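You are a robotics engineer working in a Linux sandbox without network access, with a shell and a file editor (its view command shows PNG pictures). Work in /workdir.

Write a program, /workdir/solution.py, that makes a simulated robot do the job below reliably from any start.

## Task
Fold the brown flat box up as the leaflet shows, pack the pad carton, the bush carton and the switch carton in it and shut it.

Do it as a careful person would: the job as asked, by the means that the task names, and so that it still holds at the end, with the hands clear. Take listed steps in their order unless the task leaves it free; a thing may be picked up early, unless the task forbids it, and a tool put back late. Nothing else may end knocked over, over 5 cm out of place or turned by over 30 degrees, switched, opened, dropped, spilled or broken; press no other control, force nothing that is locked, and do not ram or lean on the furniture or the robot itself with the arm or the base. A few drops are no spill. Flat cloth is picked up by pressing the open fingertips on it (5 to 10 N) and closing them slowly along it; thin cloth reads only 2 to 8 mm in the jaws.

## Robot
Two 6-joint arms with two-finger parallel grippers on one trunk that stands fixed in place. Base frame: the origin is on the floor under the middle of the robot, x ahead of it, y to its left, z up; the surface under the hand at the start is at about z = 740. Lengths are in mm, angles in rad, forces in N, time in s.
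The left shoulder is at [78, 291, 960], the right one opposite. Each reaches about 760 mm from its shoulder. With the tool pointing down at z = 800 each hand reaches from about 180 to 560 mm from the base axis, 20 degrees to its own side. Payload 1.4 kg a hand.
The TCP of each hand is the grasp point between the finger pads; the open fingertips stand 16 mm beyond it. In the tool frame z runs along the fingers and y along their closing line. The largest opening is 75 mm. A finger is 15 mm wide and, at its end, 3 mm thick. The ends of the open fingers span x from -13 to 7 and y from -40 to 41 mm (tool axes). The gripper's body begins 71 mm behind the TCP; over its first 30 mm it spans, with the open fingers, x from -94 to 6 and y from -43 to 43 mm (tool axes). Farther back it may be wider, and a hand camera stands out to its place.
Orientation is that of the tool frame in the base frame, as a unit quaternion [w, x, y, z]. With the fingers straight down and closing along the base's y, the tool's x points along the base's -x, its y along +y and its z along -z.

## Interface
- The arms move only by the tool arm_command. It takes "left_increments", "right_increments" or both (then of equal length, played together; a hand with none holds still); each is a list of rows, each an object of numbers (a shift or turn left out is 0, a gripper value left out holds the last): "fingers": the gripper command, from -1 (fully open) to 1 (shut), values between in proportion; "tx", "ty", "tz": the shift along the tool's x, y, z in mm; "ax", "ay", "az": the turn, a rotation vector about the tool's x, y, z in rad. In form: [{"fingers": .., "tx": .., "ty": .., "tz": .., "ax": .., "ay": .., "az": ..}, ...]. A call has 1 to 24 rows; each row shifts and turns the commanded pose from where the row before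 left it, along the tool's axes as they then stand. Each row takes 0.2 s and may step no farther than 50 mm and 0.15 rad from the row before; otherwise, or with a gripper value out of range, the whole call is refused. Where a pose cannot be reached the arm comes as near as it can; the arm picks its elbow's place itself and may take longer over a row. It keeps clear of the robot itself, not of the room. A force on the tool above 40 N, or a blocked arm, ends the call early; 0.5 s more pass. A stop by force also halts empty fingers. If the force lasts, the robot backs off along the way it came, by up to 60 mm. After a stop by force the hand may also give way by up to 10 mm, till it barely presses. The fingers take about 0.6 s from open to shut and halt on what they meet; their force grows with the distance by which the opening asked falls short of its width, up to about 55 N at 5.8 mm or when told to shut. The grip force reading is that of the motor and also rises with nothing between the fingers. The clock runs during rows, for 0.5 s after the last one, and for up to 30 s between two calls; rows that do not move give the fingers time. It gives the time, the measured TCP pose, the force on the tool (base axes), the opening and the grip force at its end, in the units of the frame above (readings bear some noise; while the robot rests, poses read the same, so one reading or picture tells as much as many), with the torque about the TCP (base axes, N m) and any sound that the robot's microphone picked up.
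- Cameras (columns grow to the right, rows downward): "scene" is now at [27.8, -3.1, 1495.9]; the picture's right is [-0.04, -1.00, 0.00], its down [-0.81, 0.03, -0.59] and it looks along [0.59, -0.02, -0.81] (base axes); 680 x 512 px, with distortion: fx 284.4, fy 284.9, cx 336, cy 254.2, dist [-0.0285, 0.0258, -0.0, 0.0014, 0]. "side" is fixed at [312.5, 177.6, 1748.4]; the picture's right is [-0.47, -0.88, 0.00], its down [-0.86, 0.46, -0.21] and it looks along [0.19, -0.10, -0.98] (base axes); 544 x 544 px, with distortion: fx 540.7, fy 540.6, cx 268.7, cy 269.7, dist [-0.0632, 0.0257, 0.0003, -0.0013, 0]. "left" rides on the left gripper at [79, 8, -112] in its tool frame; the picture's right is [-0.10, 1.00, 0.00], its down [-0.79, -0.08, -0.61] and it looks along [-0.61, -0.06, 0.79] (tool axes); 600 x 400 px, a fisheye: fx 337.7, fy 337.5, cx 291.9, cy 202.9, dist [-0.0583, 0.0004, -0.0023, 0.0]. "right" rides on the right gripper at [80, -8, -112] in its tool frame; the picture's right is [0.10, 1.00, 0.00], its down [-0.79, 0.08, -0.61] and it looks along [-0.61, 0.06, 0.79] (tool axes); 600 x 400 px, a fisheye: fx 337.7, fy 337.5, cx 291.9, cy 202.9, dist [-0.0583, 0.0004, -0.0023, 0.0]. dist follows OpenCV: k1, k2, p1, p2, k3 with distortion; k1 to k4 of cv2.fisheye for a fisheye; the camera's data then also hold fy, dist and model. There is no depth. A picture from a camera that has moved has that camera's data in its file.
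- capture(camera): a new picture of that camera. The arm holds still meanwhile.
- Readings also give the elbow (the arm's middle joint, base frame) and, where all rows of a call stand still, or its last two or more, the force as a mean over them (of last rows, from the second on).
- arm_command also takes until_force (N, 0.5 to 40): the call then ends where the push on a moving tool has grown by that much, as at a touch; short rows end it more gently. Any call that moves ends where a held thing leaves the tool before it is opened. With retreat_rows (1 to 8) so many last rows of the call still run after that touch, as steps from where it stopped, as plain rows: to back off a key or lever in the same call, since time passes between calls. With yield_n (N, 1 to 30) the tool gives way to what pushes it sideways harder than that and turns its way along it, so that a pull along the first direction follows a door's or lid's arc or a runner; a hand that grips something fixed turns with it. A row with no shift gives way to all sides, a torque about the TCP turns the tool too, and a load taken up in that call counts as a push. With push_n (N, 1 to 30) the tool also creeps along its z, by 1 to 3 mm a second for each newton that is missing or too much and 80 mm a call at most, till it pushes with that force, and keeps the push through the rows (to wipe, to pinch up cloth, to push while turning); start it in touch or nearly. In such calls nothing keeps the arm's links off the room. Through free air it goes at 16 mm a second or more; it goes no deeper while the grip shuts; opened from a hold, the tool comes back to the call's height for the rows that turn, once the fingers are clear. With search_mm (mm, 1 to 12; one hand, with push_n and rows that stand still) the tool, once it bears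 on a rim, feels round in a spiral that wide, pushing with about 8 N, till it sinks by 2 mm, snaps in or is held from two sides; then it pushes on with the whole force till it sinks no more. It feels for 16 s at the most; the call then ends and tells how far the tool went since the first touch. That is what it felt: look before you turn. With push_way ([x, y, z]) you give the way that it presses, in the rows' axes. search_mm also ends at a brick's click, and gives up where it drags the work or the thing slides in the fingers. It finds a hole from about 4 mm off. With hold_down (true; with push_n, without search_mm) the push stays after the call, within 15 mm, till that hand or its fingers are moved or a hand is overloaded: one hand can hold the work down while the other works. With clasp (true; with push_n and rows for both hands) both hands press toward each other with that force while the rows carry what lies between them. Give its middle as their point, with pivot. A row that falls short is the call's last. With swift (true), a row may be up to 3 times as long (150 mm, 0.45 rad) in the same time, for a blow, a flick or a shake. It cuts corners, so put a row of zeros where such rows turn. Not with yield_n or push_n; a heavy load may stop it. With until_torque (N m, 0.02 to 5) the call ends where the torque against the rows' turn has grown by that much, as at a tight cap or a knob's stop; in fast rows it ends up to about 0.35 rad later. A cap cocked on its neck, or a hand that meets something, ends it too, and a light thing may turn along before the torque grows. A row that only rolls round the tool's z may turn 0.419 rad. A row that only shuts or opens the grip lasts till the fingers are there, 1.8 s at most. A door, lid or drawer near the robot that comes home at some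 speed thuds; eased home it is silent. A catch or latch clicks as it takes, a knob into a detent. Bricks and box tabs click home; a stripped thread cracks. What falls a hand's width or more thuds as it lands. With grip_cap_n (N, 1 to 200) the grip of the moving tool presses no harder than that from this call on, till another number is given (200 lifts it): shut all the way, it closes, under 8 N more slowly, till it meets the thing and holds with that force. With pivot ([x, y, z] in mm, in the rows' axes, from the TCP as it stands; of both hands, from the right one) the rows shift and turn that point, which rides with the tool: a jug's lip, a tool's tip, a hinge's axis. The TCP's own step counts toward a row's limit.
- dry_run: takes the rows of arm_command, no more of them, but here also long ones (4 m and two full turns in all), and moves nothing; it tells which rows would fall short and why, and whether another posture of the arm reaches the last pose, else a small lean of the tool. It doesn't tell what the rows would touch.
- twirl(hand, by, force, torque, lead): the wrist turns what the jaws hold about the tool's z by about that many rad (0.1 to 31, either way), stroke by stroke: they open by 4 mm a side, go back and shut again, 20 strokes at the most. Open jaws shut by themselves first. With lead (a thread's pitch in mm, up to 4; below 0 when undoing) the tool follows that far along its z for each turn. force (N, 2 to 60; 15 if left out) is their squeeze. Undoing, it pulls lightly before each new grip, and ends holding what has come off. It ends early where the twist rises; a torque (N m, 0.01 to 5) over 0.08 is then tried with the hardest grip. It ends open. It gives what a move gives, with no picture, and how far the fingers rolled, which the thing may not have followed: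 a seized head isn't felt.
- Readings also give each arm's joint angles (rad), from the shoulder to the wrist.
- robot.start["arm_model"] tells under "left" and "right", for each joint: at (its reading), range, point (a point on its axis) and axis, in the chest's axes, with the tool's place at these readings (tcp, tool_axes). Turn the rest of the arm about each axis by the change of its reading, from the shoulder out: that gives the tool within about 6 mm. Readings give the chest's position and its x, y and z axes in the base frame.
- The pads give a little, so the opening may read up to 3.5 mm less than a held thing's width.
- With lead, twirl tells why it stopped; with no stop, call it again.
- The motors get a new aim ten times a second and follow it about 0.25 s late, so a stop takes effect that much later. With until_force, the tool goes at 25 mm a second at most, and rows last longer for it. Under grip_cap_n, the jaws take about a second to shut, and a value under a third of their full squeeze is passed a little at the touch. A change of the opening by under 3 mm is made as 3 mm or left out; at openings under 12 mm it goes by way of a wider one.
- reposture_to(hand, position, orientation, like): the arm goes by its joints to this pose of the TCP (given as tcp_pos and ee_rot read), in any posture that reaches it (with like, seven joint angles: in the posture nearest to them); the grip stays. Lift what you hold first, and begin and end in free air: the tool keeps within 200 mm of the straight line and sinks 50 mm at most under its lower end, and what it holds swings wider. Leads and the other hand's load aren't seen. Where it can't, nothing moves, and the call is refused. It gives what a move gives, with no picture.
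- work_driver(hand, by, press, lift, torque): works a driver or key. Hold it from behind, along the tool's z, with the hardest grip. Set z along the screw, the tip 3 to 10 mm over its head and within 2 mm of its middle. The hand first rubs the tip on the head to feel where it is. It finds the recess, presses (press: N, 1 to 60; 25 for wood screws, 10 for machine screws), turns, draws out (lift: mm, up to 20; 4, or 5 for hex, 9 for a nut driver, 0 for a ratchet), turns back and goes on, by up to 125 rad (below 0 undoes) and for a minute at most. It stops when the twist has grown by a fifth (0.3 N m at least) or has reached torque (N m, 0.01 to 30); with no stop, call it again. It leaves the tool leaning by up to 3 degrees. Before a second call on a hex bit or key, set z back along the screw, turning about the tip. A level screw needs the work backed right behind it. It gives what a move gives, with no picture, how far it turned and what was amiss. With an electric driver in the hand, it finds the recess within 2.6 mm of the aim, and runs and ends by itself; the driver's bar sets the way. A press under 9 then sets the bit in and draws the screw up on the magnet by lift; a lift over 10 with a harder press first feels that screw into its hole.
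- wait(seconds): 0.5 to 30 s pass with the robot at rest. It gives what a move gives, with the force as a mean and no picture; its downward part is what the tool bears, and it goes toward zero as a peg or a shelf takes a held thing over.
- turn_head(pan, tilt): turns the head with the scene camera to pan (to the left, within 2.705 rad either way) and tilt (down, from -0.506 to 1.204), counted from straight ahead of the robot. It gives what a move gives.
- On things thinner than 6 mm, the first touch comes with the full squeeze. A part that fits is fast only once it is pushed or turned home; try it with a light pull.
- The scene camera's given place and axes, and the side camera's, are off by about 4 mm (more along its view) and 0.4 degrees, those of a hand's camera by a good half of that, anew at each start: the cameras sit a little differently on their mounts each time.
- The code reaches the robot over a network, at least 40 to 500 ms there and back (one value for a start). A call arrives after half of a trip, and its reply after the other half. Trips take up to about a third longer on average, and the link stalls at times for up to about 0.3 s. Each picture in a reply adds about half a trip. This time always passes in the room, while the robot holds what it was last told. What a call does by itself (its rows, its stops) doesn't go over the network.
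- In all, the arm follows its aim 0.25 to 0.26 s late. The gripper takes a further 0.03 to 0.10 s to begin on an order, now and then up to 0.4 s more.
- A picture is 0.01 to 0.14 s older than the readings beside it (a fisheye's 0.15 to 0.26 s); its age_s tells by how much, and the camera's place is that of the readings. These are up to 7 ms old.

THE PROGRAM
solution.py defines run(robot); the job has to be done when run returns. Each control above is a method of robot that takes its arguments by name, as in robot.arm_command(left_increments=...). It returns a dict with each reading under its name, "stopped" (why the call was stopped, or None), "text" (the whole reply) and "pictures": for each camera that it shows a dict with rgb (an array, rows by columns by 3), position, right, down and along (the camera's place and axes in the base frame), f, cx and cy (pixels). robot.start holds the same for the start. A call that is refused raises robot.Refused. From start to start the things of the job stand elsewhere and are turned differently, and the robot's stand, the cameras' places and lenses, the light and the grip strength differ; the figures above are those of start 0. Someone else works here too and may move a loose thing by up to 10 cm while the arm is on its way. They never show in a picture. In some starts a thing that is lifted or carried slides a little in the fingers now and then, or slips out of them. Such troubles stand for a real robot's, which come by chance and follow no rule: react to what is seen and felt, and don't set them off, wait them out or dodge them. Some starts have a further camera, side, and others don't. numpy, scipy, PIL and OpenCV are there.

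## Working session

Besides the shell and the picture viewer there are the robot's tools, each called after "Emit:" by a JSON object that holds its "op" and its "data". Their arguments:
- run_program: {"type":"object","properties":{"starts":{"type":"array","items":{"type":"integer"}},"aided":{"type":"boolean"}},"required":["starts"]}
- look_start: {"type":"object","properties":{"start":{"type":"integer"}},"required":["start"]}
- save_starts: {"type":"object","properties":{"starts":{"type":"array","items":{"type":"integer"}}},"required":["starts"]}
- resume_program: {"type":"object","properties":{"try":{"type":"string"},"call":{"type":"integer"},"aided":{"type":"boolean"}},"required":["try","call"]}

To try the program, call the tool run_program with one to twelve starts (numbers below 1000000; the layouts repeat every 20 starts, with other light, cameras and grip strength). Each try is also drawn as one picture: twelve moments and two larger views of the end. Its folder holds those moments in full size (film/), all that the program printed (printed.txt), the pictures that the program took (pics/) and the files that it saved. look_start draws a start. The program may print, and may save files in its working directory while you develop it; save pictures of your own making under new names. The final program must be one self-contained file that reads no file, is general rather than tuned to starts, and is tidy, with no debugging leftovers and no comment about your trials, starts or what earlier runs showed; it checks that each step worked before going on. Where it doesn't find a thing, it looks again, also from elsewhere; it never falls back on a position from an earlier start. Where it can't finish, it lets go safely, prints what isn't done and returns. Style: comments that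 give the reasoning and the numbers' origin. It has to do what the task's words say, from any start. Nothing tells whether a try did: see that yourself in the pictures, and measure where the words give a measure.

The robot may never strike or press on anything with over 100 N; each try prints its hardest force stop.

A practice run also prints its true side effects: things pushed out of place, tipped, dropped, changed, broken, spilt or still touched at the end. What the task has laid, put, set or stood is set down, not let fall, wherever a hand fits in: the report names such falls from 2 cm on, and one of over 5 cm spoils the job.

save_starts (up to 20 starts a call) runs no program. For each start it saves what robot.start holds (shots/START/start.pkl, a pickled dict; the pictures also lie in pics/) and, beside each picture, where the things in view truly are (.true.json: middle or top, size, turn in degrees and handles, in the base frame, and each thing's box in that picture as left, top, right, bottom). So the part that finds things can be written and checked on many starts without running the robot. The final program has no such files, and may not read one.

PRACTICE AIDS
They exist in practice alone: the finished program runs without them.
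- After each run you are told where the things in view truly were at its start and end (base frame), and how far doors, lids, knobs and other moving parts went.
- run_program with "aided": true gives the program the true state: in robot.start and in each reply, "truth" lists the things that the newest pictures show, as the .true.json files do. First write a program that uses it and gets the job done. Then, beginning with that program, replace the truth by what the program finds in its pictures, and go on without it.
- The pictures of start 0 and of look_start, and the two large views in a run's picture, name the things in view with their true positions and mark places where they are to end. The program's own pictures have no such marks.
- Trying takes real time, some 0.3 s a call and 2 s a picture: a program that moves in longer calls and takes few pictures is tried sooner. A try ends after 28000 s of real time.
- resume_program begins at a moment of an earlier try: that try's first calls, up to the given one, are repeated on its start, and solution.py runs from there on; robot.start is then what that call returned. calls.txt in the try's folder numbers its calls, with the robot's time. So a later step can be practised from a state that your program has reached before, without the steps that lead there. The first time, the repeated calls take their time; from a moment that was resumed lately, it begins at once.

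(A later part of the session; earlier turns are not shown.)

```bash
cd /workdir; cat src/d_belief.py src/e_arm.py
```

```text
# ---------------------------------------------------------------- what is known

# The spread of each arm's errors before it has seen anything (the task gives some millimetres and
# 2 to 6 degrees in all): joint zeros, camera mount, sag per N m, the arm's foot, joint gains.
ARM_SPREAD = np.r_[[0.04] * 6, [3.5] * 3, [0.005] * 3, [0.02] * 4, [10] * 3, [0.05] * 3, [0.03] * 6]
HEAD_SPREAD = vec(5, 5, 8, 0.01, 0.01, 0.01)
# What these errors leave unexplained from one picture to the next (play in the gears).
PLAY = vec(0.8, 0.8, 0.8, 0.004, 0.004, 0.004)
BOX = slice(0, 3 + len(CREASES))
HEAD = slice(BOX.stop, BOX.stop + 6)
ARMS = {"left": slice(HEAD.stop, HEAD.stop + len(ARM_SPREAD))}
ARMS["right"] = slice(ARMS["left"].stop, ARMS["left"].stop + len(ARM_SPREAD))


class Belief:
    """A Kalman filter over the box's place and creases and the errors of the head and the arms.

    The box is the one gauge that all cameras see, so each picture of it both finds the box and
    tells where the hand that took it truly is.
    """

    def __init__(self):
        spread = np.r_[10, 10, 0.05, [0.003] * len(CREASES), HEAD_SPREAD, ARM_SPREAD, ARM_SPREAD]
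        self.mean = np.zeros(len(spread))
        self.cov = np.diag(spread ** 2)

    def shape(self):
        return Shape(self.mean[BOX])

    def angle(self, crease):
        return self.mean[3 + CREASES.index(crease)] / DEG

    def expect(self, crease, angle, spread):
        """After a fold: the crease should now stand at this angle, give or take spread (degrees)."""
        k = 3 + CREASES.index(crease)
        self.cov[k, :] = self.cov[:, k] = 0
        self.mean[k], self.cov[k, k] = angle * DEG, (spread * DEG) ** 2

    def shaken(self, shift, turn):
        """The box may have slid by so many mm and degrees, and a raised lid have swung as far."""
        swung = np.array([name in LID_PARTS for name in CREASES]) * (self.angle("back") > 5)
        self.cov[BOX, BOX] += np.diag(np.r_[shift, shift, turn * DEG, swung * turn * DEG] ** 2)

    def put(self, place):
        """The box was found anew, to within a cell and a step of find_box's search."""
        self.cov[:3, :] = self.cov[:, :3] = 0
        self.mean[:3] = place
        self.shaken(10, 3)

    def scan(self, pictures, creases):
        """Tries a crease or a chain of creases at all angles and takes what matches the pictures best.

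        Unlike observe, this needs no good guess, and it also sees card in front of card.
        """
        values, numbers = self.mean[BOX].copy(), [CREASES.index(crease) for crease in creases]
        moved = MOVED_BY[EDGE_PANEL][:, numbers].any(1)
        evidence = [card_evidence(self.shape(), picture) for picture in pictures]

        def score(angles):
            values[np.add(numbers, 3)] = np.multiply(angles, DEG)
            return sum(likeness(Shape(values), moved, *pair) for pair in zip(pictures, evidence))

        for crease, angle in zip(creases, max(resting_angles(creases), key=score)):
            self.expect(crease, angle, 2.5 * len(creases))

    def measure(self, block, jacobian, values, spread):
        """Takes in that jacobian times a block of the state gives these values."""
        gain = self.cov[:, block] @ jacobian.T
        gain = gain @ np.linalg.inv(jacobian @ gain[block] + np.eye(len(values)) * spread ** 2)
        self.mean = self.mean + gain @ (values - jacobian @ self.mean[block])
        self.cov = self.cov - gain @ jacobian @ self.cov[block]

    def observe(self, picture):
        """Fits the box's outline in a picture and corrects the picture's camera.

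        Gives the number of outline samples that fit: 0 if the box is not where it should be.
        """
        size = len(self.mean)
        to_camera = np.c_[np.zeros((6, size)), np.eye(6)]
        to_camera[:, picture.block] = picture.errors
        prior = np.r_[self.mean, np.zeros(6)]
        cov = np.diag(np.r_[np.zeros(size), PLAY ** 2])
        cov[:size, :size] = self.cov
        information = np.linalg.inv(cov)
        state, posterior = prior, information
        for limit in (45, 30, 18, 10, 6, 4, 3):
            picture.correct(to_camera @ state)
            centre, shape = picture.pivot + to_camera[:3] @ state, Shape(state[BOX])
            points, panels, pixels, normals = silhouette(shape, picture)
            gradient = pixel_gradient(picture, points, normals)
            jacobian = -np.c_[gradient, np.cross(points - centre, gradient)] @ to_camera
            jacobian[:, BOX] = shape.motion(points, panels, gradient)
            seen = picture.shows(pixels) & picture.shows(pixels + 3 * normals)
            if seen.sum() < 10:
                break
            doubt = np.sqrt(((jacobian @ cov) * jacobian).sum(1))
            reach = np.minimum(3 * doubt + 3, limit)
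            found, offset = find_edges(picture, pixels, normals, reach)
            jacobian, offset, width = jacobian[found], offset[found], np.maximum(reach[found] / 4, 1)
            change = np.zeros(len(state))
            for _ in range(4):
                # Neighbouring samples share their errors, so each counts as if 1.5 px or more off.
                weight = (1 + ((offset - jacobian @ change) / width) ** 2) ** -2 / (1.5 * width) ** 2
                posterior = information + jacobian.T @ (jacobian * weight[:, None])
                pull = jacobian.T @ (weight * offset) + information @ (prior - state)
                change = np.linalg.solve(posterior, pull)
            state = state + change
        else:
            good = int((np.abs(offset - jacobian @ change) < 1.2).sum())
            if good >= max(15, 0.4 * seen.sum()):
                picture.correct(to_camera @ state)
                self.mean, self.cov = state[:size], np.linalg.inv(posterior)[:size, :size]
                return good
        picture.correct(to_camera @ prior)
        return 0


# ---------------------------------------------------------------- the arms

JOINTS = [0, 1, 3, 4, 5, 6]  # the third of the seven readings is not a joint of this arm
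# From the force read against the lag behind the command: each joint's stiffness (N m a rad), and
# the lag that its friction leaves (rad).
STIFFNESS = vec(70, 75, 75, 10, 10, 10)
FRICTION_LAG = vec(4, 9, 9, 9, 5, 7) / 1000
FLEX = 0.1  # under load the links bend by a further tenth of the joints' lag, which no reading shows
MID_POSTURE = vec(0.7, 0.6, 1.6, 0.9, 1.57, 0)
TIP = vec(0, 0, 15)  # the end of the shut fingers, in the tool's axes
FINGER_ENDS = np.array([(6.4, 39, 14.6), (6.4, -39, 14.6)])  # the open ends as the camera sees them
ROW_TIME = 0.2
FAST = 230.0  # mm a second: just under a row's limit


@dataclass
class Step:
    """Bring the tool's point to at, with these axes, this opening and this force on the work."""
    at: np.ndarray
    axes: np.ndarray
    point: np.ndarray = None
    opening: float = None
    force: np.ndarray = None
    speed: float = 150.0


class Arm:
    """One arm: its kinematics, its true place, and the rows that take it along a path."""

    def __init__(self, start, name, belief):
        self.name, self.belief = name, belief
        self.side = 1 if name == "left" else -1
        model = start["arm_model"][name]
        chest, axes = vec(*start["chest position"]), np.array(start["chest axes"]).T
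        self.zero, self.limits = np.array(model["at"])[JOINTS], np.array(model["range"])[JOINTS]
        self.points = np.array(model["point"])[JOINTS] @ axes.T + chest
        self.joint_axes = np.array([unit(axes @ model["axis"][j]) for j in JOINTS])
        self.tool = axes @ model["tcp"] + chest, nearest_rotation(axes @ np.array(model["tool_axes"]).T)
        self.foot = self.points[0]
        self.read(start)
        self.restart()

    def read(self, reply):
        self.readings = list(reply[self.name + "_joint angles"])
        self.joints = np.array(self.readings)[JOINTS]
        w, x, y, z = reply[self.name + "_ee_rot"]
        self.reading = vec(*reply[self.name + "_tcp_pos"]), Rotation.from_quat([x, y, z, w]).as_matrix()
        self.opening = reply[self.name + "_opening"]
        self.felt = vec(*reply[self.name + "_ft_force"])

    def restart(self):
        self.command, self.commanded_joints = self.reading, self.joints
        self.goal_joints = self.joints
        self.force, self.lead, self.heading = ZERO, np.zeros(6), np.zeros(6)

    def chain(self, joints):
        """The tool's place and axes, a point on each joint's axis, and the tool's Jacobian."""
        turn, shift, points, axes = np.eye(3), ZERO, [], []
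        for point, axis, angle in zip(self.points, self.joint_axes, joints - self.zero):
            points.append(turn @ point + shift)
            axes.append(turn @ axis)
            local = rot(axis * angle)
            shift, turn = shift + turn @ (point - local @ point), turn @ local
        at, points, axes = turn @ self.tool[0] + shift, np.array(points), np.array(axes)
        return at, turn @ self.tool[1], points, np.vstack([np.cross(axes, at - points).T, axes.T])

    def solve(self, at, axes, joints=None):
        """Joints for a pose, and how far they stay from their limits (below 0: out of reach)."""
        if joints is None:
            bearing = np.arctan2(at[1] - self.foot[1], at[0] - self.foot[0])
            joints = np.r_[bearing * self.joint_axes[0, 2], MID_POSTURE[1:]]
        scale = vec(1, 1, 1, 200, 200, 200)
        for _ in range(60):
            now, now_axes, _, jacobian = self.chain(joints)
            error = np.r_[at - now, cv2.Rodrigues(axes @ now_axes.T)[0].ravel()] * scale
            if np.abs(error).max() < 0.02:
                return joints, min((joints - self.limits[:, 0]).min(), (self.limits[:, 1] - joints).min())
            jacobian = jacobian * scale[:, None]
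            change = np.linalg.solve(jacobian.T @ jacobian + 25 * np.eye(6), jacobian.T @ error)
            joints = joints + change * min(1, 0.4 / np.abs(change).max())
        return joints, -1.0

    def errors(self, joints, camera=False):
        """How the tool (or its camera) is shifted and turned by each error of ARM_SPREAD."""
        at, axes, points, jacobian = self.chain(joints)
        # Rough link masses (kg) are enough: the fitted sag of each joint scales its torque.
        loads = [(2, (points[1] + points[2]) / 2, 1.5), (3, (points[2] + points[3]) / 2, 1.0),
                 (4, points[4], 0.5), (5, points[5], 0.4), (6, at + axes @ (-35, 0, -100), 0.7)]
        torque = np.zeros(6)
        for count, centre, mass in loads:
            moments = np.cross(centre - points[:count], -UP * 9.81 * mass / 1000)
            torque[:count] += (moments * jacobian[3:, :count].T).sum(1)
        foot = np.eye(6)
        foot[:3, 3:] = -skew(at - self.foot)
        return np.hstack([jacobian, np.kron(np.eye(2), axes) * camera, (jacobian * torque)[:, 1:5],
                          foot, jacobian * (joints - MID_POSTURE)])

    def error(self, joints):
        return self.errors(joints) @ self.belief.mean[ARMS[self.name]]

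    def see_fingers(self, picture):
        """The open fingers' ends in the hand's own picture show how its camera sits on its mount."""
        at, axes = self.reading
        ends = at + FINGER_ENDS @ axes.T
        expected = picture.project(ends)
        found = [picture.finger_end(pixel) for pixel in expected]
        if self.opening > 74 and all(pixel is not None for pixel in found):
            points = ends.repeat(2, 0)
            gradient = pixel_gradient(picture, points, np.tile(np.eye(2), (2, 1)))
            mount = self.errors(self.joints, camera=True) - self.errors(self.joints)
            jacobian = -np.c_[gradient, np.cross(points - at, gradient)] @ mount
            self.belief.measure(ARMS[self.name], jacobian, (found - expected).ravel(), 1.0)

    def pose(self):
        """Where the tool truly is."""
        error = self.error(self.joints) - FLEX * self.chain(self.joints)[3] @ self.lead
        return self.reading[0] + error[:3], rot(error[3:]) @ self.reading[1]

    def pose_at(self, joints):
        """Where the tool truly is at these joint readings, without a load."""
        (at, axes), error = self.chain(joints)[:2], self.error(joints)
        return at + error[:3], rot(error[3:]) @ axes

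    def where(self, point=TIP):
        at, axes = self.pose()
        return at + axes @ point

    def give(self, way, point=TIP):
        """How many millimetres the tool's point gives along a way for each newton along it."""
        _, axes, _, jacobian = self.chain(self.joints)
        return ((np.r_[way, np.cross(axes @ point, way)] @ jacobian) ** 2 / STIFFNESS).sum() / 1000

    def margin(self, at, axes, point=TIP):
        """How far the joints stay from their limits (rad) with the tool's point at this place."""
        return self.joints_for(at - axes @ point, axes)[1]

    def away(self, at):
        return unit((at - self.foot) * (1, 1, 0))

    def easy_axes(self, at, tilt=0.0, roll=0.0):
        """The hand tilted away from the arm's foot, and rolled so that its camera goes outward."""
        camera = rot(-UP * self.side * roll * DEG) @ -self.away(at)
        return rot(np.cross(self.away(at), UP) * tilt * DEG) @ hand_axes(-UP, camera)

    def off(self, step, shift, **changes):
        """A step through free air, shifted from another. It tilts outward if its reach needs it."""
        at, point = step.at + shift, TIP if step.point is None else step.point
        tilted = (rot(np.cross(self.away(at), UP) * tilt * DEG) @ step.axes for tilt in range(0, 60, 4))
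        axes = next((axes for axes in tilted if self.margin(at, axes, point) > 0.15), step.axes)
        return replace(step, **{"at": at, "axes": axes, "force": None, "speed": FAST, **changes})

    def above(self, at, tilt=0.0, roll=0.0, opening=None):
        """A step through free air to an easy pose."""
        return self.off(Step(at, self.easy_axes(at, tilt, roll), opening=opening), ZERO)

    def joints_for(self, at, axes, near=None):
        """The joint readings at which the tool truly has this pose, and their margin."""
        near = self.solve(at, axes, near)[0]
        error = self.error(near)
        return self.solve(at - error[:3], rot(-error[3:]) @ axes, near)

    def rows_to(self, joints, opening):
        """Rows that take the command to these joints, within a row's 50 mm and 0.15 rad."""
        at, axes = self.chain(joints)[:2]
        count = 1 + int(max(np.linalg.norm(at - self.command[0]) / 47,
                            np.linalg.norm(rotvec(self.command[1].T @ axes)) / 0.14))
        rows = []
        for between in np.linspace(self.commanded_joints, joints, count + 1)[1:]:
            at, axes = self.chain(between)[:2]
            move = np.r_[self.command[1].T @ (at - self.command[0]), rotvec(self.command[1].T @ axes)]
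            rows.append(dict(zip(("tx", "ty", "tz", "ax", "ay", "az"), move.tolist())))
            if opening is not None:
                rows[-1]["fingers"] = float(np.clip(1 - opening / 37.5, -1, 1))
            self.command = at, axes
        self.commanded_joints = joints
        return rows

    def plan(self, step):
        """Rows for one step. The command leads the path by what force and friction will bend."""
        self.step = step
        point = TIP if step.point is None else step.point
        force = ZERO if step.force is None else step.force
        first, (last, margin) = self.goal_joints, self.joints_for(step.at - step.axes @ point, step.axes)
        if margin < 0.01:
            raise Trouble(f"the {self.name} arm cannot reach {step.at.round()}")
        start, start_axes = self.pose_at(first)
        start, start_force, stride = start + start_axes @ point, self.force, step.speed * ROW_TIME
        count = max(1, np.linalg.norm(step.at - start) / stride,
                    np.linalg.norm(rotvec(start_axes.T @ step.axes)) / 0.1,
                    np.linalg.norm(force - start_force) / max(2, stride / 4))
        rows = []
        for share in np.linspace(0, 1, int(np.ceil(count - 0.05)) + 1)[1:]:
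            # The point goes straight. The hand turns as the joints would, so never past their limits.
            between = first + (last - first) * share
            axes = self.pose_at(between)[1]
            joints, margin = self.joints_for(start + (step.at - start) * share - axes @ point, axes, between)
            joints = joints if margin > 0.08 else between
            self.force = start_force + (force - start_force) * share
            wrench = np.r_[self.force, np.cross(axes @ point, self.force)] / 1000
            lead = self.chain(joints)[3].T @ wrench / STIFFNESS
            # Friction opposes a joint's motion, or the growing load on one that stands still.
            loading = np.where(np.abs(lead) > np.abs(self.lead), lead - self.lead, 0)
            moving = joints - self.goal_joints
            drive = np.where(np.abs(moving) > 0.002, moving, moving + loading)
            self.heading = np.clip(self.heading + drive / 0.002, -1, 1)
            self.goal_joints, self.lead = joints, lead
            rows += self.rows_to(joints + (1 + FLEX) * lead + FRICTION_LAG * self.heading, step.opening)
        return rows


def hand_axes(along, camera, pitch=0.0):
    """Tool axes with the fingers along one way and the camera to another, then pitched toward it."""
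    z = unit(along)
    x = unit(camera - z * (z @ camera))
    return np.array([x, np.cross(z, x), z]).T @ rot(vec(0, pitch * DEG, 0))
```

```bash
cd /workdir; cat src/f_find.py src/g_cell.py
```

```text
# ---------------------------------------------------------------- finding things on the bench

class View:
    """A picture laid onto a level plane, in colours relative to the bench's own.

    Row i, column j shows the place corner + step * (i, j).
    """

    def __init__(self, picture, height, corner=(60.0, -720.0), shape=(180, 360), step=4.0):
        self.eye, self.height, self.corner, self.step = picture.position, height, vec(*corner), step
        self.places = self.corner + step * np.moveaxis(np.indices(shape), 0, -1)
        pixels = picture.project(np.dstack([self.places, np.full(shape, height)])).astype("f4")
        rgb = cv2.remap(picture.rgb, pixels, None, cv2.INTER_LINEAR).astype("f4")
        # Of the bright part of the view, the bench is the widest stretch and less brown than card.
        light, brown = rgb.mean(-1), (rgb[..., 0] - rgb[..., 2]) / (rgb.sum(-1) + 10)
        bright = light >= 0.65 * np.percentile(light, 90)
        rgb /= np.median(rgb[bright & (brown < np.percentile(brown[bright], 20) + 0.04)], 0) + 0.1
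        self.light = rgb.mean(-1)
        self.red, self.green, self.blue = np.moveaxis(rgb, -1, 0) / (rgb.sum(-1) + 0.05)
        brown = self.red - self.blue
        self.card = (brown > 0.08) & (brown < 0.35) & (self.light > 0.5)
        self.bench = (np.abs(brown) < 0.05) & (self.light > 0.6)

    def cells(self, points):
        """Where points of the room appear, as OpenCV's column and row in sixteenths."""
        rays = points - self.eye
        places = self.eye[:2] + rays[:, :2] * (self.height - self.eye[2]) / rays[:, 2:]
        return ((places - self.corner)[:, ::-1] / self.step * 16).round().astype("i4")

    def mask(self, solids):
        mask = np.zeros(self.light.shape, "u1")
        for corners in solids:
            cv2.fillConvexPoly(mask, cv2.convexHull(self.cells(corners)), 1, shift=4)
        return mask

    def match(self, evidence, solids, band):
        """The shift at which solids cover most evidence and a band of mm around them least."""
        mask = self.mask(solids)
        around = cv2.dilate(mask, np.ones((1 + 2 * int(band / self.step),) * 2))
        column, row, width, height = cv2.boundingRect(around)
        template = (2.0 * mask - around)[row:row + height, column:column + width].astype("f4")
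        evidence = np.pad(evidence, ((height // 2,) * 2, (width // 2,) * 2)).astype("f4")
        score = cv2.matchTemplate(evidence, template, cv2.TM_CCORR) / np.abs(template).sum()
        best = np.unravel_index(score.argmax(), score.shape)
        return score[best], (vec(*best) - (row + height // 2, column + width // 2)) * self.step


def find_box(picture, angles):
    """The place and turn of the box, folded to these angles, and the share of it that matches."""
    view = View(picture, TABLE + CARD)
    evidence = view.card * 1.0 - view.bench
    middle, found = view.places.mean((0, 1)), []
    for yaw in np.arange(0, 360, 3) * DEG:
        score, shift = view.match(evidence, Shape(np.r_[middle, yaw, angles]).panels(), 16)
        found.append((score, *(middle + shift), yaw))
    return vec(*max(found)[1:]), max(found)[0]


def find_bench_edge(picture):
    """The x from which on the bench is seen. The robot's own table hides any edge nearer than 190."""
    view = View(picture, TABLE)
    top = cv2.morphologyEx((view.bench | view.card).astype("u1"), cv2.MORPH_OPEN, np.ones((15, 1)))
    ahead = np.abs(view.places[0, :, 1]) < 450
    return float(np.median(view.places[top.argmax(0), 0, 0][ahead]))


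# Length, width and height, measured in rectified pictures like the blank.
CARTONS = {"pad": (74, 54, 17), "bush": (60, 32, 20), "switch": (64, 30, 22)}


def carton_evidence(view, name):
    """From 1 where the view has this carton's colour to -1 where it has another; 0 on black."""
    if name == "bush":
        # Yellow comes to 0.18, card to 0.04, and card in the box's shade to 0.11.
        level = view.green - view.blue - np.abs(view.red - view.green) / 2
        level = level - np.interp(view.light, (0.4, 0.7), (0.16, 0.09))
    elif name == "switch":
        level = view.blue - view.red - 0.07
    else:
        # White is told from the grey bench by the light nearby, as shade falls on both alike.
        window = (1 + 2 * int(70 / view.step),) * 2
        weight = (view.bench & (view.light < 1.12)) + 1e-3 * (view.light > 0.6) + 1e-6
        nearby = np.clip(cv2.blur(view.light * weight, window) / cv2.blur(weight, window), 0.5, 1.08)
        level = np.minimum(view.light / nearby - 1.1, 0.11 - np.abs(view.red - view.blue))
    black = (level < 0) & (view.light < 0.45) & (view.red - view.blue < 0.12)
    evidence = (np.clip(level / 0.04, -1, 1) * ~black).astype("f4")
    # A patch longer than any carton is the leaflet or an arm. Print leaves gaps of up to 14 mm.
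    _, labels, boxes, _ = cv2.connectedComponentsWithStats((evidence > 0.3).astype("u1"))
    evidence[(boxes[labels, 2:4].max(-1) * view.step > 125) & (labels > 0)] = -1
    return cv2.morphologyEx(evidence, cv2.MORPH_CLOSE, np.ones((1 + 2 * int(7 / view.step),) * 2))


def find_carton(picture, name, near=None, floor=TABLE):
    """A carton's place and turn, anywhere on the bench or within 130 mm of near; else None."""
    size = vec(*CARTONS[name])
    window = ((110.0, -680.0), (220, 454), 3.0) if near is None else (near[:2] - 130, (174, 174), 1.5)
    view = View(picture, floor + size[2], *window)
    evidence = carton_evidence(view, name)
    # The white carton's shaded sides are as grey as the bench, so only its top counts.
    levels = (1,) if name == "pad" else (0, 1)
    corners = np.array([(x, y, z) for x in (-0.5, 0.5) for y in (-0.5, 0.5) for z in levels]) * size

    def solid(place):
        return [corners @ rot(UP * place[2]).T + (*place[:2], floor)]

    middle, found = view.places.mean((0, 1)), []
    for yaw in np.arange(0, 180, 10) * DEG:
        score, shift = view.match(evidence, solid([*middle, yaw]), 15)
        found.append((score, *(middle + shift), yaw))
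    place = vec(*max(found)[1:])
    for stride in (4, 4, 2, 2, 1, 1):
        for way in np.diag([1, 1, 2 * DEG]) * stride:
            place = max((place, place - way, place + way),
                        key=lambda trial: (view.mask(solid(trial)) * evidence).sum())
    return place if max(found)[0] > 0.7 else None


# ---------------------------------------------------------------- the robot as a whole

PARKED = vec(300, 420, 950)  # the left hand's place out of the head's view of the box
WIDE = vec(180, 540, 1000)  # and out of its view of the whole bench


class Cell:
    """The robot's controls, with both arms and the belief kept up to date.

    The blank lies with its lid to the right or to the left. All moves are written for the right
    and mirrored for the left: front is the arm at the box's front wall, back the one at its lid.
    """

    def __init__(self, robot):
        self.robot, self.belief = robot, Belief()
        self.left, self.right = (Arm(robot.start, name, self.belief) for name in ("left", "right"))
        self.arms = (self.left, self.right)
        self.mirror, self.bench_edge, self.clicks = 1, None, 0

    @property
    def front(self):
        return self.arms[::self.mirror][0]

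    @property
    def back(self):
        return self.arms[::self.mirror][1]

    def other(self, arm):
        return self.right if arm is self.left else self.left

    def way(self, x, y, z=0.0):
        """A way in the box's axes, in the room."""
        return rot(UP * self.belief.mean[2]) @ vec(x, y, z)

    def at(self, x, y, z=0.0):
        """A point in the box's axes, in the room."""
        return vec(*self.belief.mean[:2], TABLE) + self.way(x, y, z)

    def place(self, x, y=0.0, turn=0.0):
        """A place for the box, mirrored. Unturned, it lies straight across the bench."""
        return vec(x, y * self.mirror, (90 + self.mirror * (90 + turn)) * DEG)

    def read(self, reply):
        for arm in self.arms:
            arm.read(reply)
        self.clicks += reply["text"].count("click")

    def restart(self):
        """Commands each hand to where it is. After a stop its command is only roughly known."""
        for arm in self.arms:
            arm.restart()
            x, y, z, w = Rotation.from_matrix(arm.command[1]).as_quat()
            with suppress(self.robot.Refused):
                self.read(self.robot.reposture_to(hand=arm.name, position=arm.command[0].tolist(),
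                                                  orientation=[w, x, y, z], like=arm.readings))

    def move(self, paths, tries=6, **options):
        """Takes each arm along its steps, two arms step for step together."""
        before = [dict(vars(arm)) for arm in paths]
        rows, ends = {arm: [] for arm in paths}, []
        try:
            for steps in zip(*paths.values()):
                for arm, step in zip(paths, steps):
                    rows[arm] += arm.plan(step)
                ends.append(max(map(len, rows.values())))
                for some in rows.values():
                    some += [{}] * (ends[-1] - len(some))
        except Trouble:
            for arm, state in zip(paths, before):
                vars(arm).update(state)
            raise
        for first in range(0, ends[-1], 24):
            chunk = {arm.name + "_increments": rows[arm][first:first + 24] for arm in paths}
            reply = self.robot.arm_command(**chunk, **options)
            self.read(reply)
            if not reply["stopped"] and "out of reach" not in reply["text"]:
                continue
            pressing = {arm: [arm.step] for arm in self.arms if arm not in paths and arm.force.any()}
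            self.restart()
            # Card that slides between the fingers passes for a thing lost: press on and carry on.
            row = re.search(r"row (\d+).*held thing left", reply["stopped"] or "")
            if not row or not tries:
                raise Trouble(reply["stopped"] or "out of reach")
            if pressing:
                self.move(pressing, tries - 1)
            done = np.searchsorted(ends, first + int(row[1]))
            return self.move({arm: steps[done:] for arm, steps in paths.items()}, tries - 1, **options)

    def go(self, arm, *steps, **options):
        self.move({arm: steps}, **options)

    def pause(self, seconds):
        self.read(self.robot.wait(seconds=seconds))

    def grip(self, arm, step, force, least):
        """Shuts the fingers at this step, and checks that at least so many mm lie between them."""
        self.go(arm, *[replace(step, opening=0)] * 4, grip_cap_n=force)
        if arm.opening < least:
            raise Trouble(f"the {arm.name} hand shut on nothing")

    def park(self, *arms, at=PARKED, opening=None):
        self.move({arm: [arm.above(at * (1, arm.side, 1), opening=opening)] for arm in arms or self.arms})

    def back_off(self):
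        """Eases both hands where they are, lets go, draws them out along their fingers and parks."""
        for arm in self.arms:
            at, axes = arm.pose()
            here, opening = Step(at, axes, ZERO, speed=60), min(arm.opening + 20, 75)
            out = arm.off(here, -60 * axes[:, 2], speed=100)
            self.go(arm, here, *[replace(here, opening=opening)] * 2, out,
                    arm.off(out, UP * max(0, PARKED[2] - out.at[2])))
        self.park()

    def picture(self, arm=None):
        """A picture from a hand or else the head, with the known errors of its camera put right."""
        camera = arm.name if arm else "scene"
        reply = self.robot.capture(camera=camera)
        self.clicks += reply["text"].count("click")
        picture = Picture(reply["pictures"][camera])
        if arm:
            arm.see_fingers(picture)
            picture.block, picture.pivot = ARMS[arm.name], arm.reading[0]
            picture.errors = arm.errors(arm.joints, camera=True)
        else:
            picture.block, picture.pivot = HEAD, picture.position
            picture.errors = np.kron(np.eye(2), picture.axes)
        picture.correct(picture.errors @ self.belief.mean[picture.block])
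        return picture

    def sees_box(self, arm=None):
        return self.belief.observe(self.picture(arm)) > 0

    def look(self, arm):
        """Checks the box's place from this hand, else from the head. It may have slid meanwhile."""
        picture = self.picture(arm)
        for shift, turn in ((3, 1), (12, 4)):
            self.belief.shaken(shift, turn)
            if self.belief.observe(picture):
                return
        if not self.sees_box():
            raise Trouble("the box is not where it was")

    def survey(self):
        """Finds the box with the head, wherever it lies."""
        self.belief.shaken(4, 1)
        picture = self.picture()
        if not self.belief.observe(picture):
            place, share = find_box(picture, self.belief.mean[BOX][3:])
            if share < 0.5:
                raise Trouble("the box is not in view")
            self.belief.put(place)
            self.belief.observe(picture)
        return picture

    def sights(self, creases):
        """Pictures of these panels from the head and, slantwise from either side, from both hands."""
        self.park()
        pictures = [self.survey()]
        corners = np.vstack([corners for corners, (name, _) in zip(self.belief.shape().panels(), OUTLINES)
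                             if name in creases])
        target = (corners.min(0) + corners.max(0)) / 2
        height = max(corners[:, 2].max() for corners in self.belief.shape().panels()) + 50
        for arm in self.arms:
            # From here the target lies 300 mm off, in the half of the picture that the hand leaves free.
            at = arm.foot + arm.away(target) * max(np.linalg.norm((target - arm.foot)[:2]) - 90, 250)
            self.go(arm, arm.above(vec(*at[:2], max(target[2] + 150, height)), 24, opening=75))
            pictures.append(self.picture(arm))
            self.park(arm)
        return pictures

    def inspect(self, *groups):
        """Measures the angles of creases, group by group. Those of a group are searched together."""
        creases = [crease for group in groups for crease in group]
        for crease in creases:
            self.belief.expect(crease, self.belief.angle(crease), 8)
        pictures = self.sights(creases)
        for group in groups:
            self.belief.scan(pictures, group)
        self.belief.shaken(3, 1)
        for picture in pictures:
            self.belief.observe(picture)
```

```bash
cd /workdir; cat src/h_moves.py
```

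```text
# ---------------------------------------------------------------- ways of working the card
#
# A crease bends like a spring up to 17 degrees and yields under a steady torque from there on.
# Let go, it keeps about 0.6 of what it was bent beyond those 17, and 5 to 8 degrees more if it was
# held for ten seconds. So a panel that is to stand square has to be folded almost flat.

YIELD_TORQUE = 100.0  # N mm, for a side or the front wall


def springback(top):
    """The angle at which a crease comes to rest after it was folded to top."""
    return 0.585 * (top - 17)


class Crease:
    """One of the base's creases, seen from its end. Angles: 0 lies flat outward, 90 is upright."""

    def __init__(self, cell, x, y, out):
        self.cell, self.spot, self.outward = cell, (x, y, CARD / 2), out

    @property
    def hinge(self):
        return self.cell.at(*self.spot)

    def way(self, angle=0.0):
        return lean(self.cell.way(*self.outward), UP, angle)

    def plane(self, out, up):
        return self.way() * out + UP * up

    def at(self, radius, angle):
        """A point on the panel's outer face."""
        return self.hinge + radius * self.way(angle) - CARD / 2 * self.way(angle + 90)

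    def polar(self, point):
        """The radius and the panel's angle at which its outer face touches a point."""
        out, up = (point - self.hinge) @ self.way(), (point - self.hinge)[2]
        radius = np.hypot(out, up)
        return radius, (np.arctan2(up, out) / DEG + 90) % 360 - 90 + CARD / 2 / radius / DEG

    def hand(self, slant, camera=-AHEAD, pitch=0.0):
        """Tool axes that close across the crease, the hand leaning outward by slant."""
        return hand_axes(self.way(270 - slant), camera - self.way() * (self.way() @ camera), pitch)

    def fingertip(self, axes, opening, outer=True):
        """The inner edge of the outer or the inner finger's end, in the tool's axes."""
        return TIP + (0, np.sign(axes[:, 1] @ self.way()) * (1 if outer else -1) * opening / 2, 0)

    def pad_corner(self, axes, opening):
        """The lowest point of the outer finger's pad."""
        return self.fingertip(axes, opening) + (lowest_corner(axes, 0)[0] if abs(axes[2, 0]) > 0.05 else 1, 0, 1)


class Sweep:
    """Leads a fingertip round a crease.

    The arm gives by several mm a newton, so what the tip lags tells how much force was missing,
    and that is added for the next step.
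    """

    def __init__(self, cell, arm, crease, axes, point, extra=0.0):
        self.cell, self.arm, self.crease, self.axes, self.point = cell, arm, crease, axes, point
        self.extra = vec(extra, 0)  # along the arc and along the crease
        self.along, self.aside = np.cross(UP, crease.way()), 0.0

    def step(self, at, force=None, speed=120, opening=None):
        return Step(at, self.axes, self.point, opening, force, speed)

    def reached(self):
        return self.crease.polar(self.arm.where(self.point))

    def keep_track(self):
        """Stays at the place along the crease where the finger is, as sliding on would cost grip."""
        self.aside = (self.arm.where(self.point) - self.crease.hinge) @ self.along

    def to(self, angle, at, force, gain):
        ways, at = np.array([self.crease.way(angle + 90), self.along]), at + self.aside * self.along
        self.cell.go(self.arm, self.step(at, force + self.extra @ ways))
        lag = ways @ (at - self.arm.where(self.point))
        self.extra = self.extra + gain * lag / [self.arm.give(way, self.point) for way in ways]
        return lag[0]


class Hold:
    """A hand that hovers over the card, and then presses it onto the bench with its fingertips."""

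    def __init__(self, cell, arm, spot, axes, opening):
        self.cell, self.arm, self.spot = cell, arm, spot
        self.pose = Step(ZERO, axes, lowest_corner(axes, 0) * (1, 0, 1), opening)
        cell.go(arm, arm.off(self.step(), -90 * axes[:, 2]), self.step(8))

    def step(self, height=0.0, **changes):
        return replace(self.pose, at=self.cell.at(*self.spot, CARD + height), **changes)

    def press(self, force, sideways=ZERO):
        self.cell.go(self.arm, self.step(speed=30), self.step(force=sideways - UP * force, speed=60))

    def leave(self):
        self.cell.go(self.arm, self.step(speed=60), self.step(15, speed=60),
                     self.arm.off(self.step(), -90 * self.pose.axes[:, 2]))


def stance(cell, heading, pitch):
    """Axes of an upright hand whose camera is so many degrees round from straight ahead."""
    return hand_axes(-UP, rot(UP * cell.mirror * heading * DEG) @ AHEAD, pitch)


def lowest_corner(axes, opening):
    corners = np.array([(x, y * (opening / 2 + wall), 16)
                        for x in (-5, 7) for wall in (0, 2.5) for y in (1, -1)])
    return corners[(corners @ axes[2]).argmin()]


def touch_bench(cell, arm, step, opening):
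    """Sets a fingertip on the bench, whose height is known, and so corrects the arm's own."""
    cell.go(arm, replace(step, at=step.at + UP * 4, speed=40),
            replace(step, at=step.at - UP * 2, force=-UP * 2, speed=20))
    corner, errors = lowest_corner(step.axes, opening), arm.errors(arm.joints)
    row = (errors[:3] - skew(arm.pose()[1] @ corner) @ errors[3:])[2:]
    height = arm.where(corner)[2] - TABLE + 0.05 * arm.felt[2]
    cell.belief.measure(ARMS[arm.name], row, row @ cell.belief.mean[ARMS[arm.name]] - height, 0.4)


def flick(cell, crease, axes, opening, width, push, angles, hold):
    """Lifts a flat panel, which no finger gets under, by the friction of a pad on its cut edge.

    The fingertip slides along the bench against the edge, pushes toward the crease and takes the
    edge up through the angles. Gives the angle that the panel has sprung back to.
    """
    arm, out = cell.front, crease.way()
    corner, point = lowest_corner(axes, opening), crease.pad_corner(axes, opening)
    step = Sweep(cell, arm, crease, axes, point).step

    def edge(beyond=0.0, height=0.0):
        return crease.at(width + beyond, 0) + UP * ((point - corner) @ axes[2] + height)

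    def lift(push, angles, rest):
        def force(angle):
            bend = YIELD_TORQUE * min(angle / 17, 1) / width
            return bend * crease.way(angle + 90) - push * crease.way(angle)

        sweep = Sweep(cell, arm, crease, axes, point, 1)
        cell.go(arm, step(edge(), -out * min(push, 5) - UP * 3, 20), step(edge(0, -2), -out * 4 - UP * 5, 20),
                step(edge(), -out * push - UP * 2, 20))
        sweep.keep_track()
        for angle in angles:
            for _ in range(3):
                lag = sweep.to(angle, crease.at(width, angle), force(angle), (0.8, 0.4))
                if sweep.reached()[0] < width - 9:  # off the edge, the finger springs in over the card
                    cell.go(arm, step(arm.where(point) + UP * 40))
                    return False
                if lag < min(3 if angle == angles[-1] else 7, 0.4 * width * angle * DEG):
                    break
        # Let go at once, the edge would snap off the pad. So it is led back down as the push eases.
        half = (angles[-1] + rest) / 2
        cell.go(arm, step(crease.at(width, half), 0.7 * force(half), 200),
                step(crease.at(width, rest), -0.3 * push * crease.way(rest), 200),
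                step(crease.at(width + 8, rest), speed=60))
        return True

    rest = springback(angles[-1]) - 1
    for _ in range(5):
        cell.go(arm, arm.off(step(edge(6), opening=opening), UP * 70), step(edge(6, 12)))
        cell.look(arm)
        touch_bench(cell, arm, step(edge(5)), opening)
        hold.press(17, out * max(push - 4, 0) / 2)
        # At first only the finger's corner bears on the cut face, and soon slides off it. But after
        # a nudge the crease's friction keeps the edge a millimetre up, where it lies on the pad.
        if lift(4, (2, 4.5), 3):
            cell.go(arm, step(edge(6, 3), speed=40), step(edge(5, -2), -UP * 2, 20))
            if lift(push, angles, rest):
                return rest
    raise Trouble("the edge keeps slipping off the finger")


def roll_over(cell, arm, name, root, out, along, radius, top, seconds, pitches=(0,)):
    """Takes an ear or a wing between the fingers and folds it to top by rolling the hand.

    root is the point of the crease that the fingertips are level with, out the way from there into
    the flat panel and along the way on along the crease, toward the hand.
    """
    def frame():
        shift, axes = cell.belief.shape().frames[PANELS[name][0]]
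        return shift + axes @ vec(*root, 0), axes @ vec(*out, 0), axes @ vec(*along, 0), axes[:, 2]

    def step(angle, opening, back=0.0, roll=None, speed=100):
        axes = hand_axes(-crease, side * lean(flat, inward, angle if roll is None else roll), pitch)
        return Step(centre + radius * lean(flat, inward, angle) + back * crease, axes, TIP, opening, None, speed)

    centre, flat, crease, inward = frame()
    start = cell.belief.angle(name)
    # The wrist may not roll all the way. It then starts part way round and the shutting jaws
    # bring the panel there.
    choices = []
    for side, pitch in itertools.product((1, -1), pitches):
        angles = list(itertools.takewhile(lambda angle: arm.margin(step(angle, 0).at, step(angle, 0).axes) > 0.14,
                                          range(top, int(start) - 10, -8)))
        if angles:
            choices.append((max(angles[-1], start, 0) + abs(pitch) / 2, max(angles[-1], start), side, pitch))
    if not choices:
        raise Trouble(f"the {arm.name} hand cannot roll over {name}")
    _, first, side, pitch = min(choices)
    middle, opening = (start + first) / 2, min(75, 46 + 0.7 * (first - start))
    cell.go(arm, arm.off(step(middle, opening, roll=first), crease * 70))
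    cell.look(arm)
    centre, flat, crease, inward = frame()
    cell.go(arm, step(middle, opening, roll=first, speed=80), step(first, 30, speed=40), *[step(first, 16)] * 2)
    cell.grip(arm, step(first, 0), 200, 1)
    cell.go(arm, *[step(angle, 0) for angle in np.linspace(first, top, 14)[1:]])
    cell.pause(seconds if start < 60 else 25)
    held, rest = arm.opening > 1, springback(top) + 2
    cell.go(arm, *[step(angle, 0) for angle in np.linspace(top, rest, 6)[1:]], *[step(rest, 30)] * 2,
            step(rest, 30, 30), arm.off(step(rest, 30), crease * 70))
    cell.belief.expect(name, 90, 5)
    cell.belief.shaken(5, 2)
    if not held:
        raise Trouble(f"{name} slipped out of the fingers")


def drag_spots(cell, goal):
    """For each arm a spot on the flat ends of the blank that it can press all the way to the goal."""
    def fits(arm, spot):
        ends = [drag_step(arm, place, spot).at for place in (cell.belief.mean[:3], goal)]
        return all(at[0] > max(cell.bench_edge + 15, 250) and 240 < np.linalg.norm((at - arm.foot)[:2]) < 530
                   for at in ends)

    # Far apart, the two fingers turn the blank best.
    lines = {cell.front: (-155, -100, -40), cell.back: (275, 225, 170)}
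    spots = {arm: next((spot[::-1] for spot in itertools.product(ys, (0, 40, -40, 70, -70))
                        if fits(arm, spot[::-1])), None) for arm, ys in lines.items()}
    return {arm: spot for arm, spot in spots.items() if spot}


def drag_step(arm, place, spot, shift=ZERO, **changes):
    at = vec(*place[:2], TABLE + CARD) + rot(UP * place[2]) @ vec(*spot, 0)
    tilt = np.clip((np.linalg.norm((at - arm.foot)[:2]) - 430) / 4.3, 0, 30)  # upright, it reaches 485 mm
    return Step(at + shift, arm.easy_axes(at, tilt, 30), **changes)


def drag(cell, goal):
    """Slides the blank under both hands' fingertips. Their pads grip it better than the bench does."""
    spots, press = drag_spots(cell, goal), -9 * UP
    if not spots:
        raise Trouble("the blank is out of reach")

    def each(steps):
        cell.move({arm: steps(arm) for arm in spots})

    def step(arm, share, shift=ZERO, **changes):
        return drag_step(arm, start + change * share, spots[arm], shift, **changes)

    start, change = cell.belief.mean[:3].copy(), 0
    each(lambda arm: [step(arm, 0, UP * 100, opening=0, speed=FAST)])
    cell.look(next(iter(spots)))
    start = cell.belief.mean[:3].copy()
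    change = np.r_[goal[:2] - start[:2], wrap(goal[2] - start[2])]
    each(lambda arm: [step(arm, 0, UP * 12), step(arm, 0, speed=30), step(arm, 0, force=press, speed=60)])
    landed = {arm: (arm.where() - step(arm, 0).at) * (1, 1, 0) for arm in spots}
    count = 1 + int(max(np.linalg.norm(step(arm, 1).at - step(arm, 0).at) for arm in spots) / 12)

    def pull(arm, share):
        """Too little for the bench's friction of 0.45, so that the blank never runs past its goal."""
        return 0.35 * 9 * unit(step(arm, share).at - step(arm, share - 1 / count).at + 1e-6)

    each(lambda arm: [step(arm, share, landed[arm], force=press + pull(arm, share), speed=70)
                      for share in np.arange(1, count + 1) / count])
    pulls = {arm: pull(arm, 1) for arm in spots}
    for _ in range(4):
        short = {arm: (step(arm, 1, landed[arm]).at - arm.where()) * (1, 1, 0) for arm in spots}
        if max(map(np.linalg.norm, short.values())) < 4:
            break
        pulls = {arm: pulls[arm] + short[arm] / 8 for arm in spots}  # the arms give 8 mm a newton
        each(lambda arm: [step(arm, 1, landed[arm], force=press + pulls[arm], speed=20)])
    end = {arm: (arm.where() - step(arm, 1).at) * (1, 1, 0) for arm in spots}
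    each(lambda arm: [step(arm, 1, end[arm], force=press), step(arm, 1, end[arm], speed=60),
                      step(arm, 1, end[arm] + UP * 15, speed=60), step(arm, 1, UP * 130)])
    cell.belief.mean[:3] = start + change
    cell.belief.shaken(10, 3)


def lies_at(cell, goal, shift, turn):
    place = cell.belief.mean[:3]
    return np.linalg.norm(place[:2] - goal[:2]) < shift and abs(wrap(place[2] - goal[2])) < turn * DEG


def bring(cell, goal):
    """Drags the blank till it lies within 10 mm and 3 degrees of the goal."""
    for _ in range(4):
        if lies_at(cell, goal, 10, 3):
            return
        drag(cell, goal)
        if not all([cell.sees_box(arm) for arm in cell.arms]):
            cell.park()
            cell.survey()
    if not lies_at(cell, goal, 15, 5):
        raise Trouble("the blank does not follow the fingers")
```

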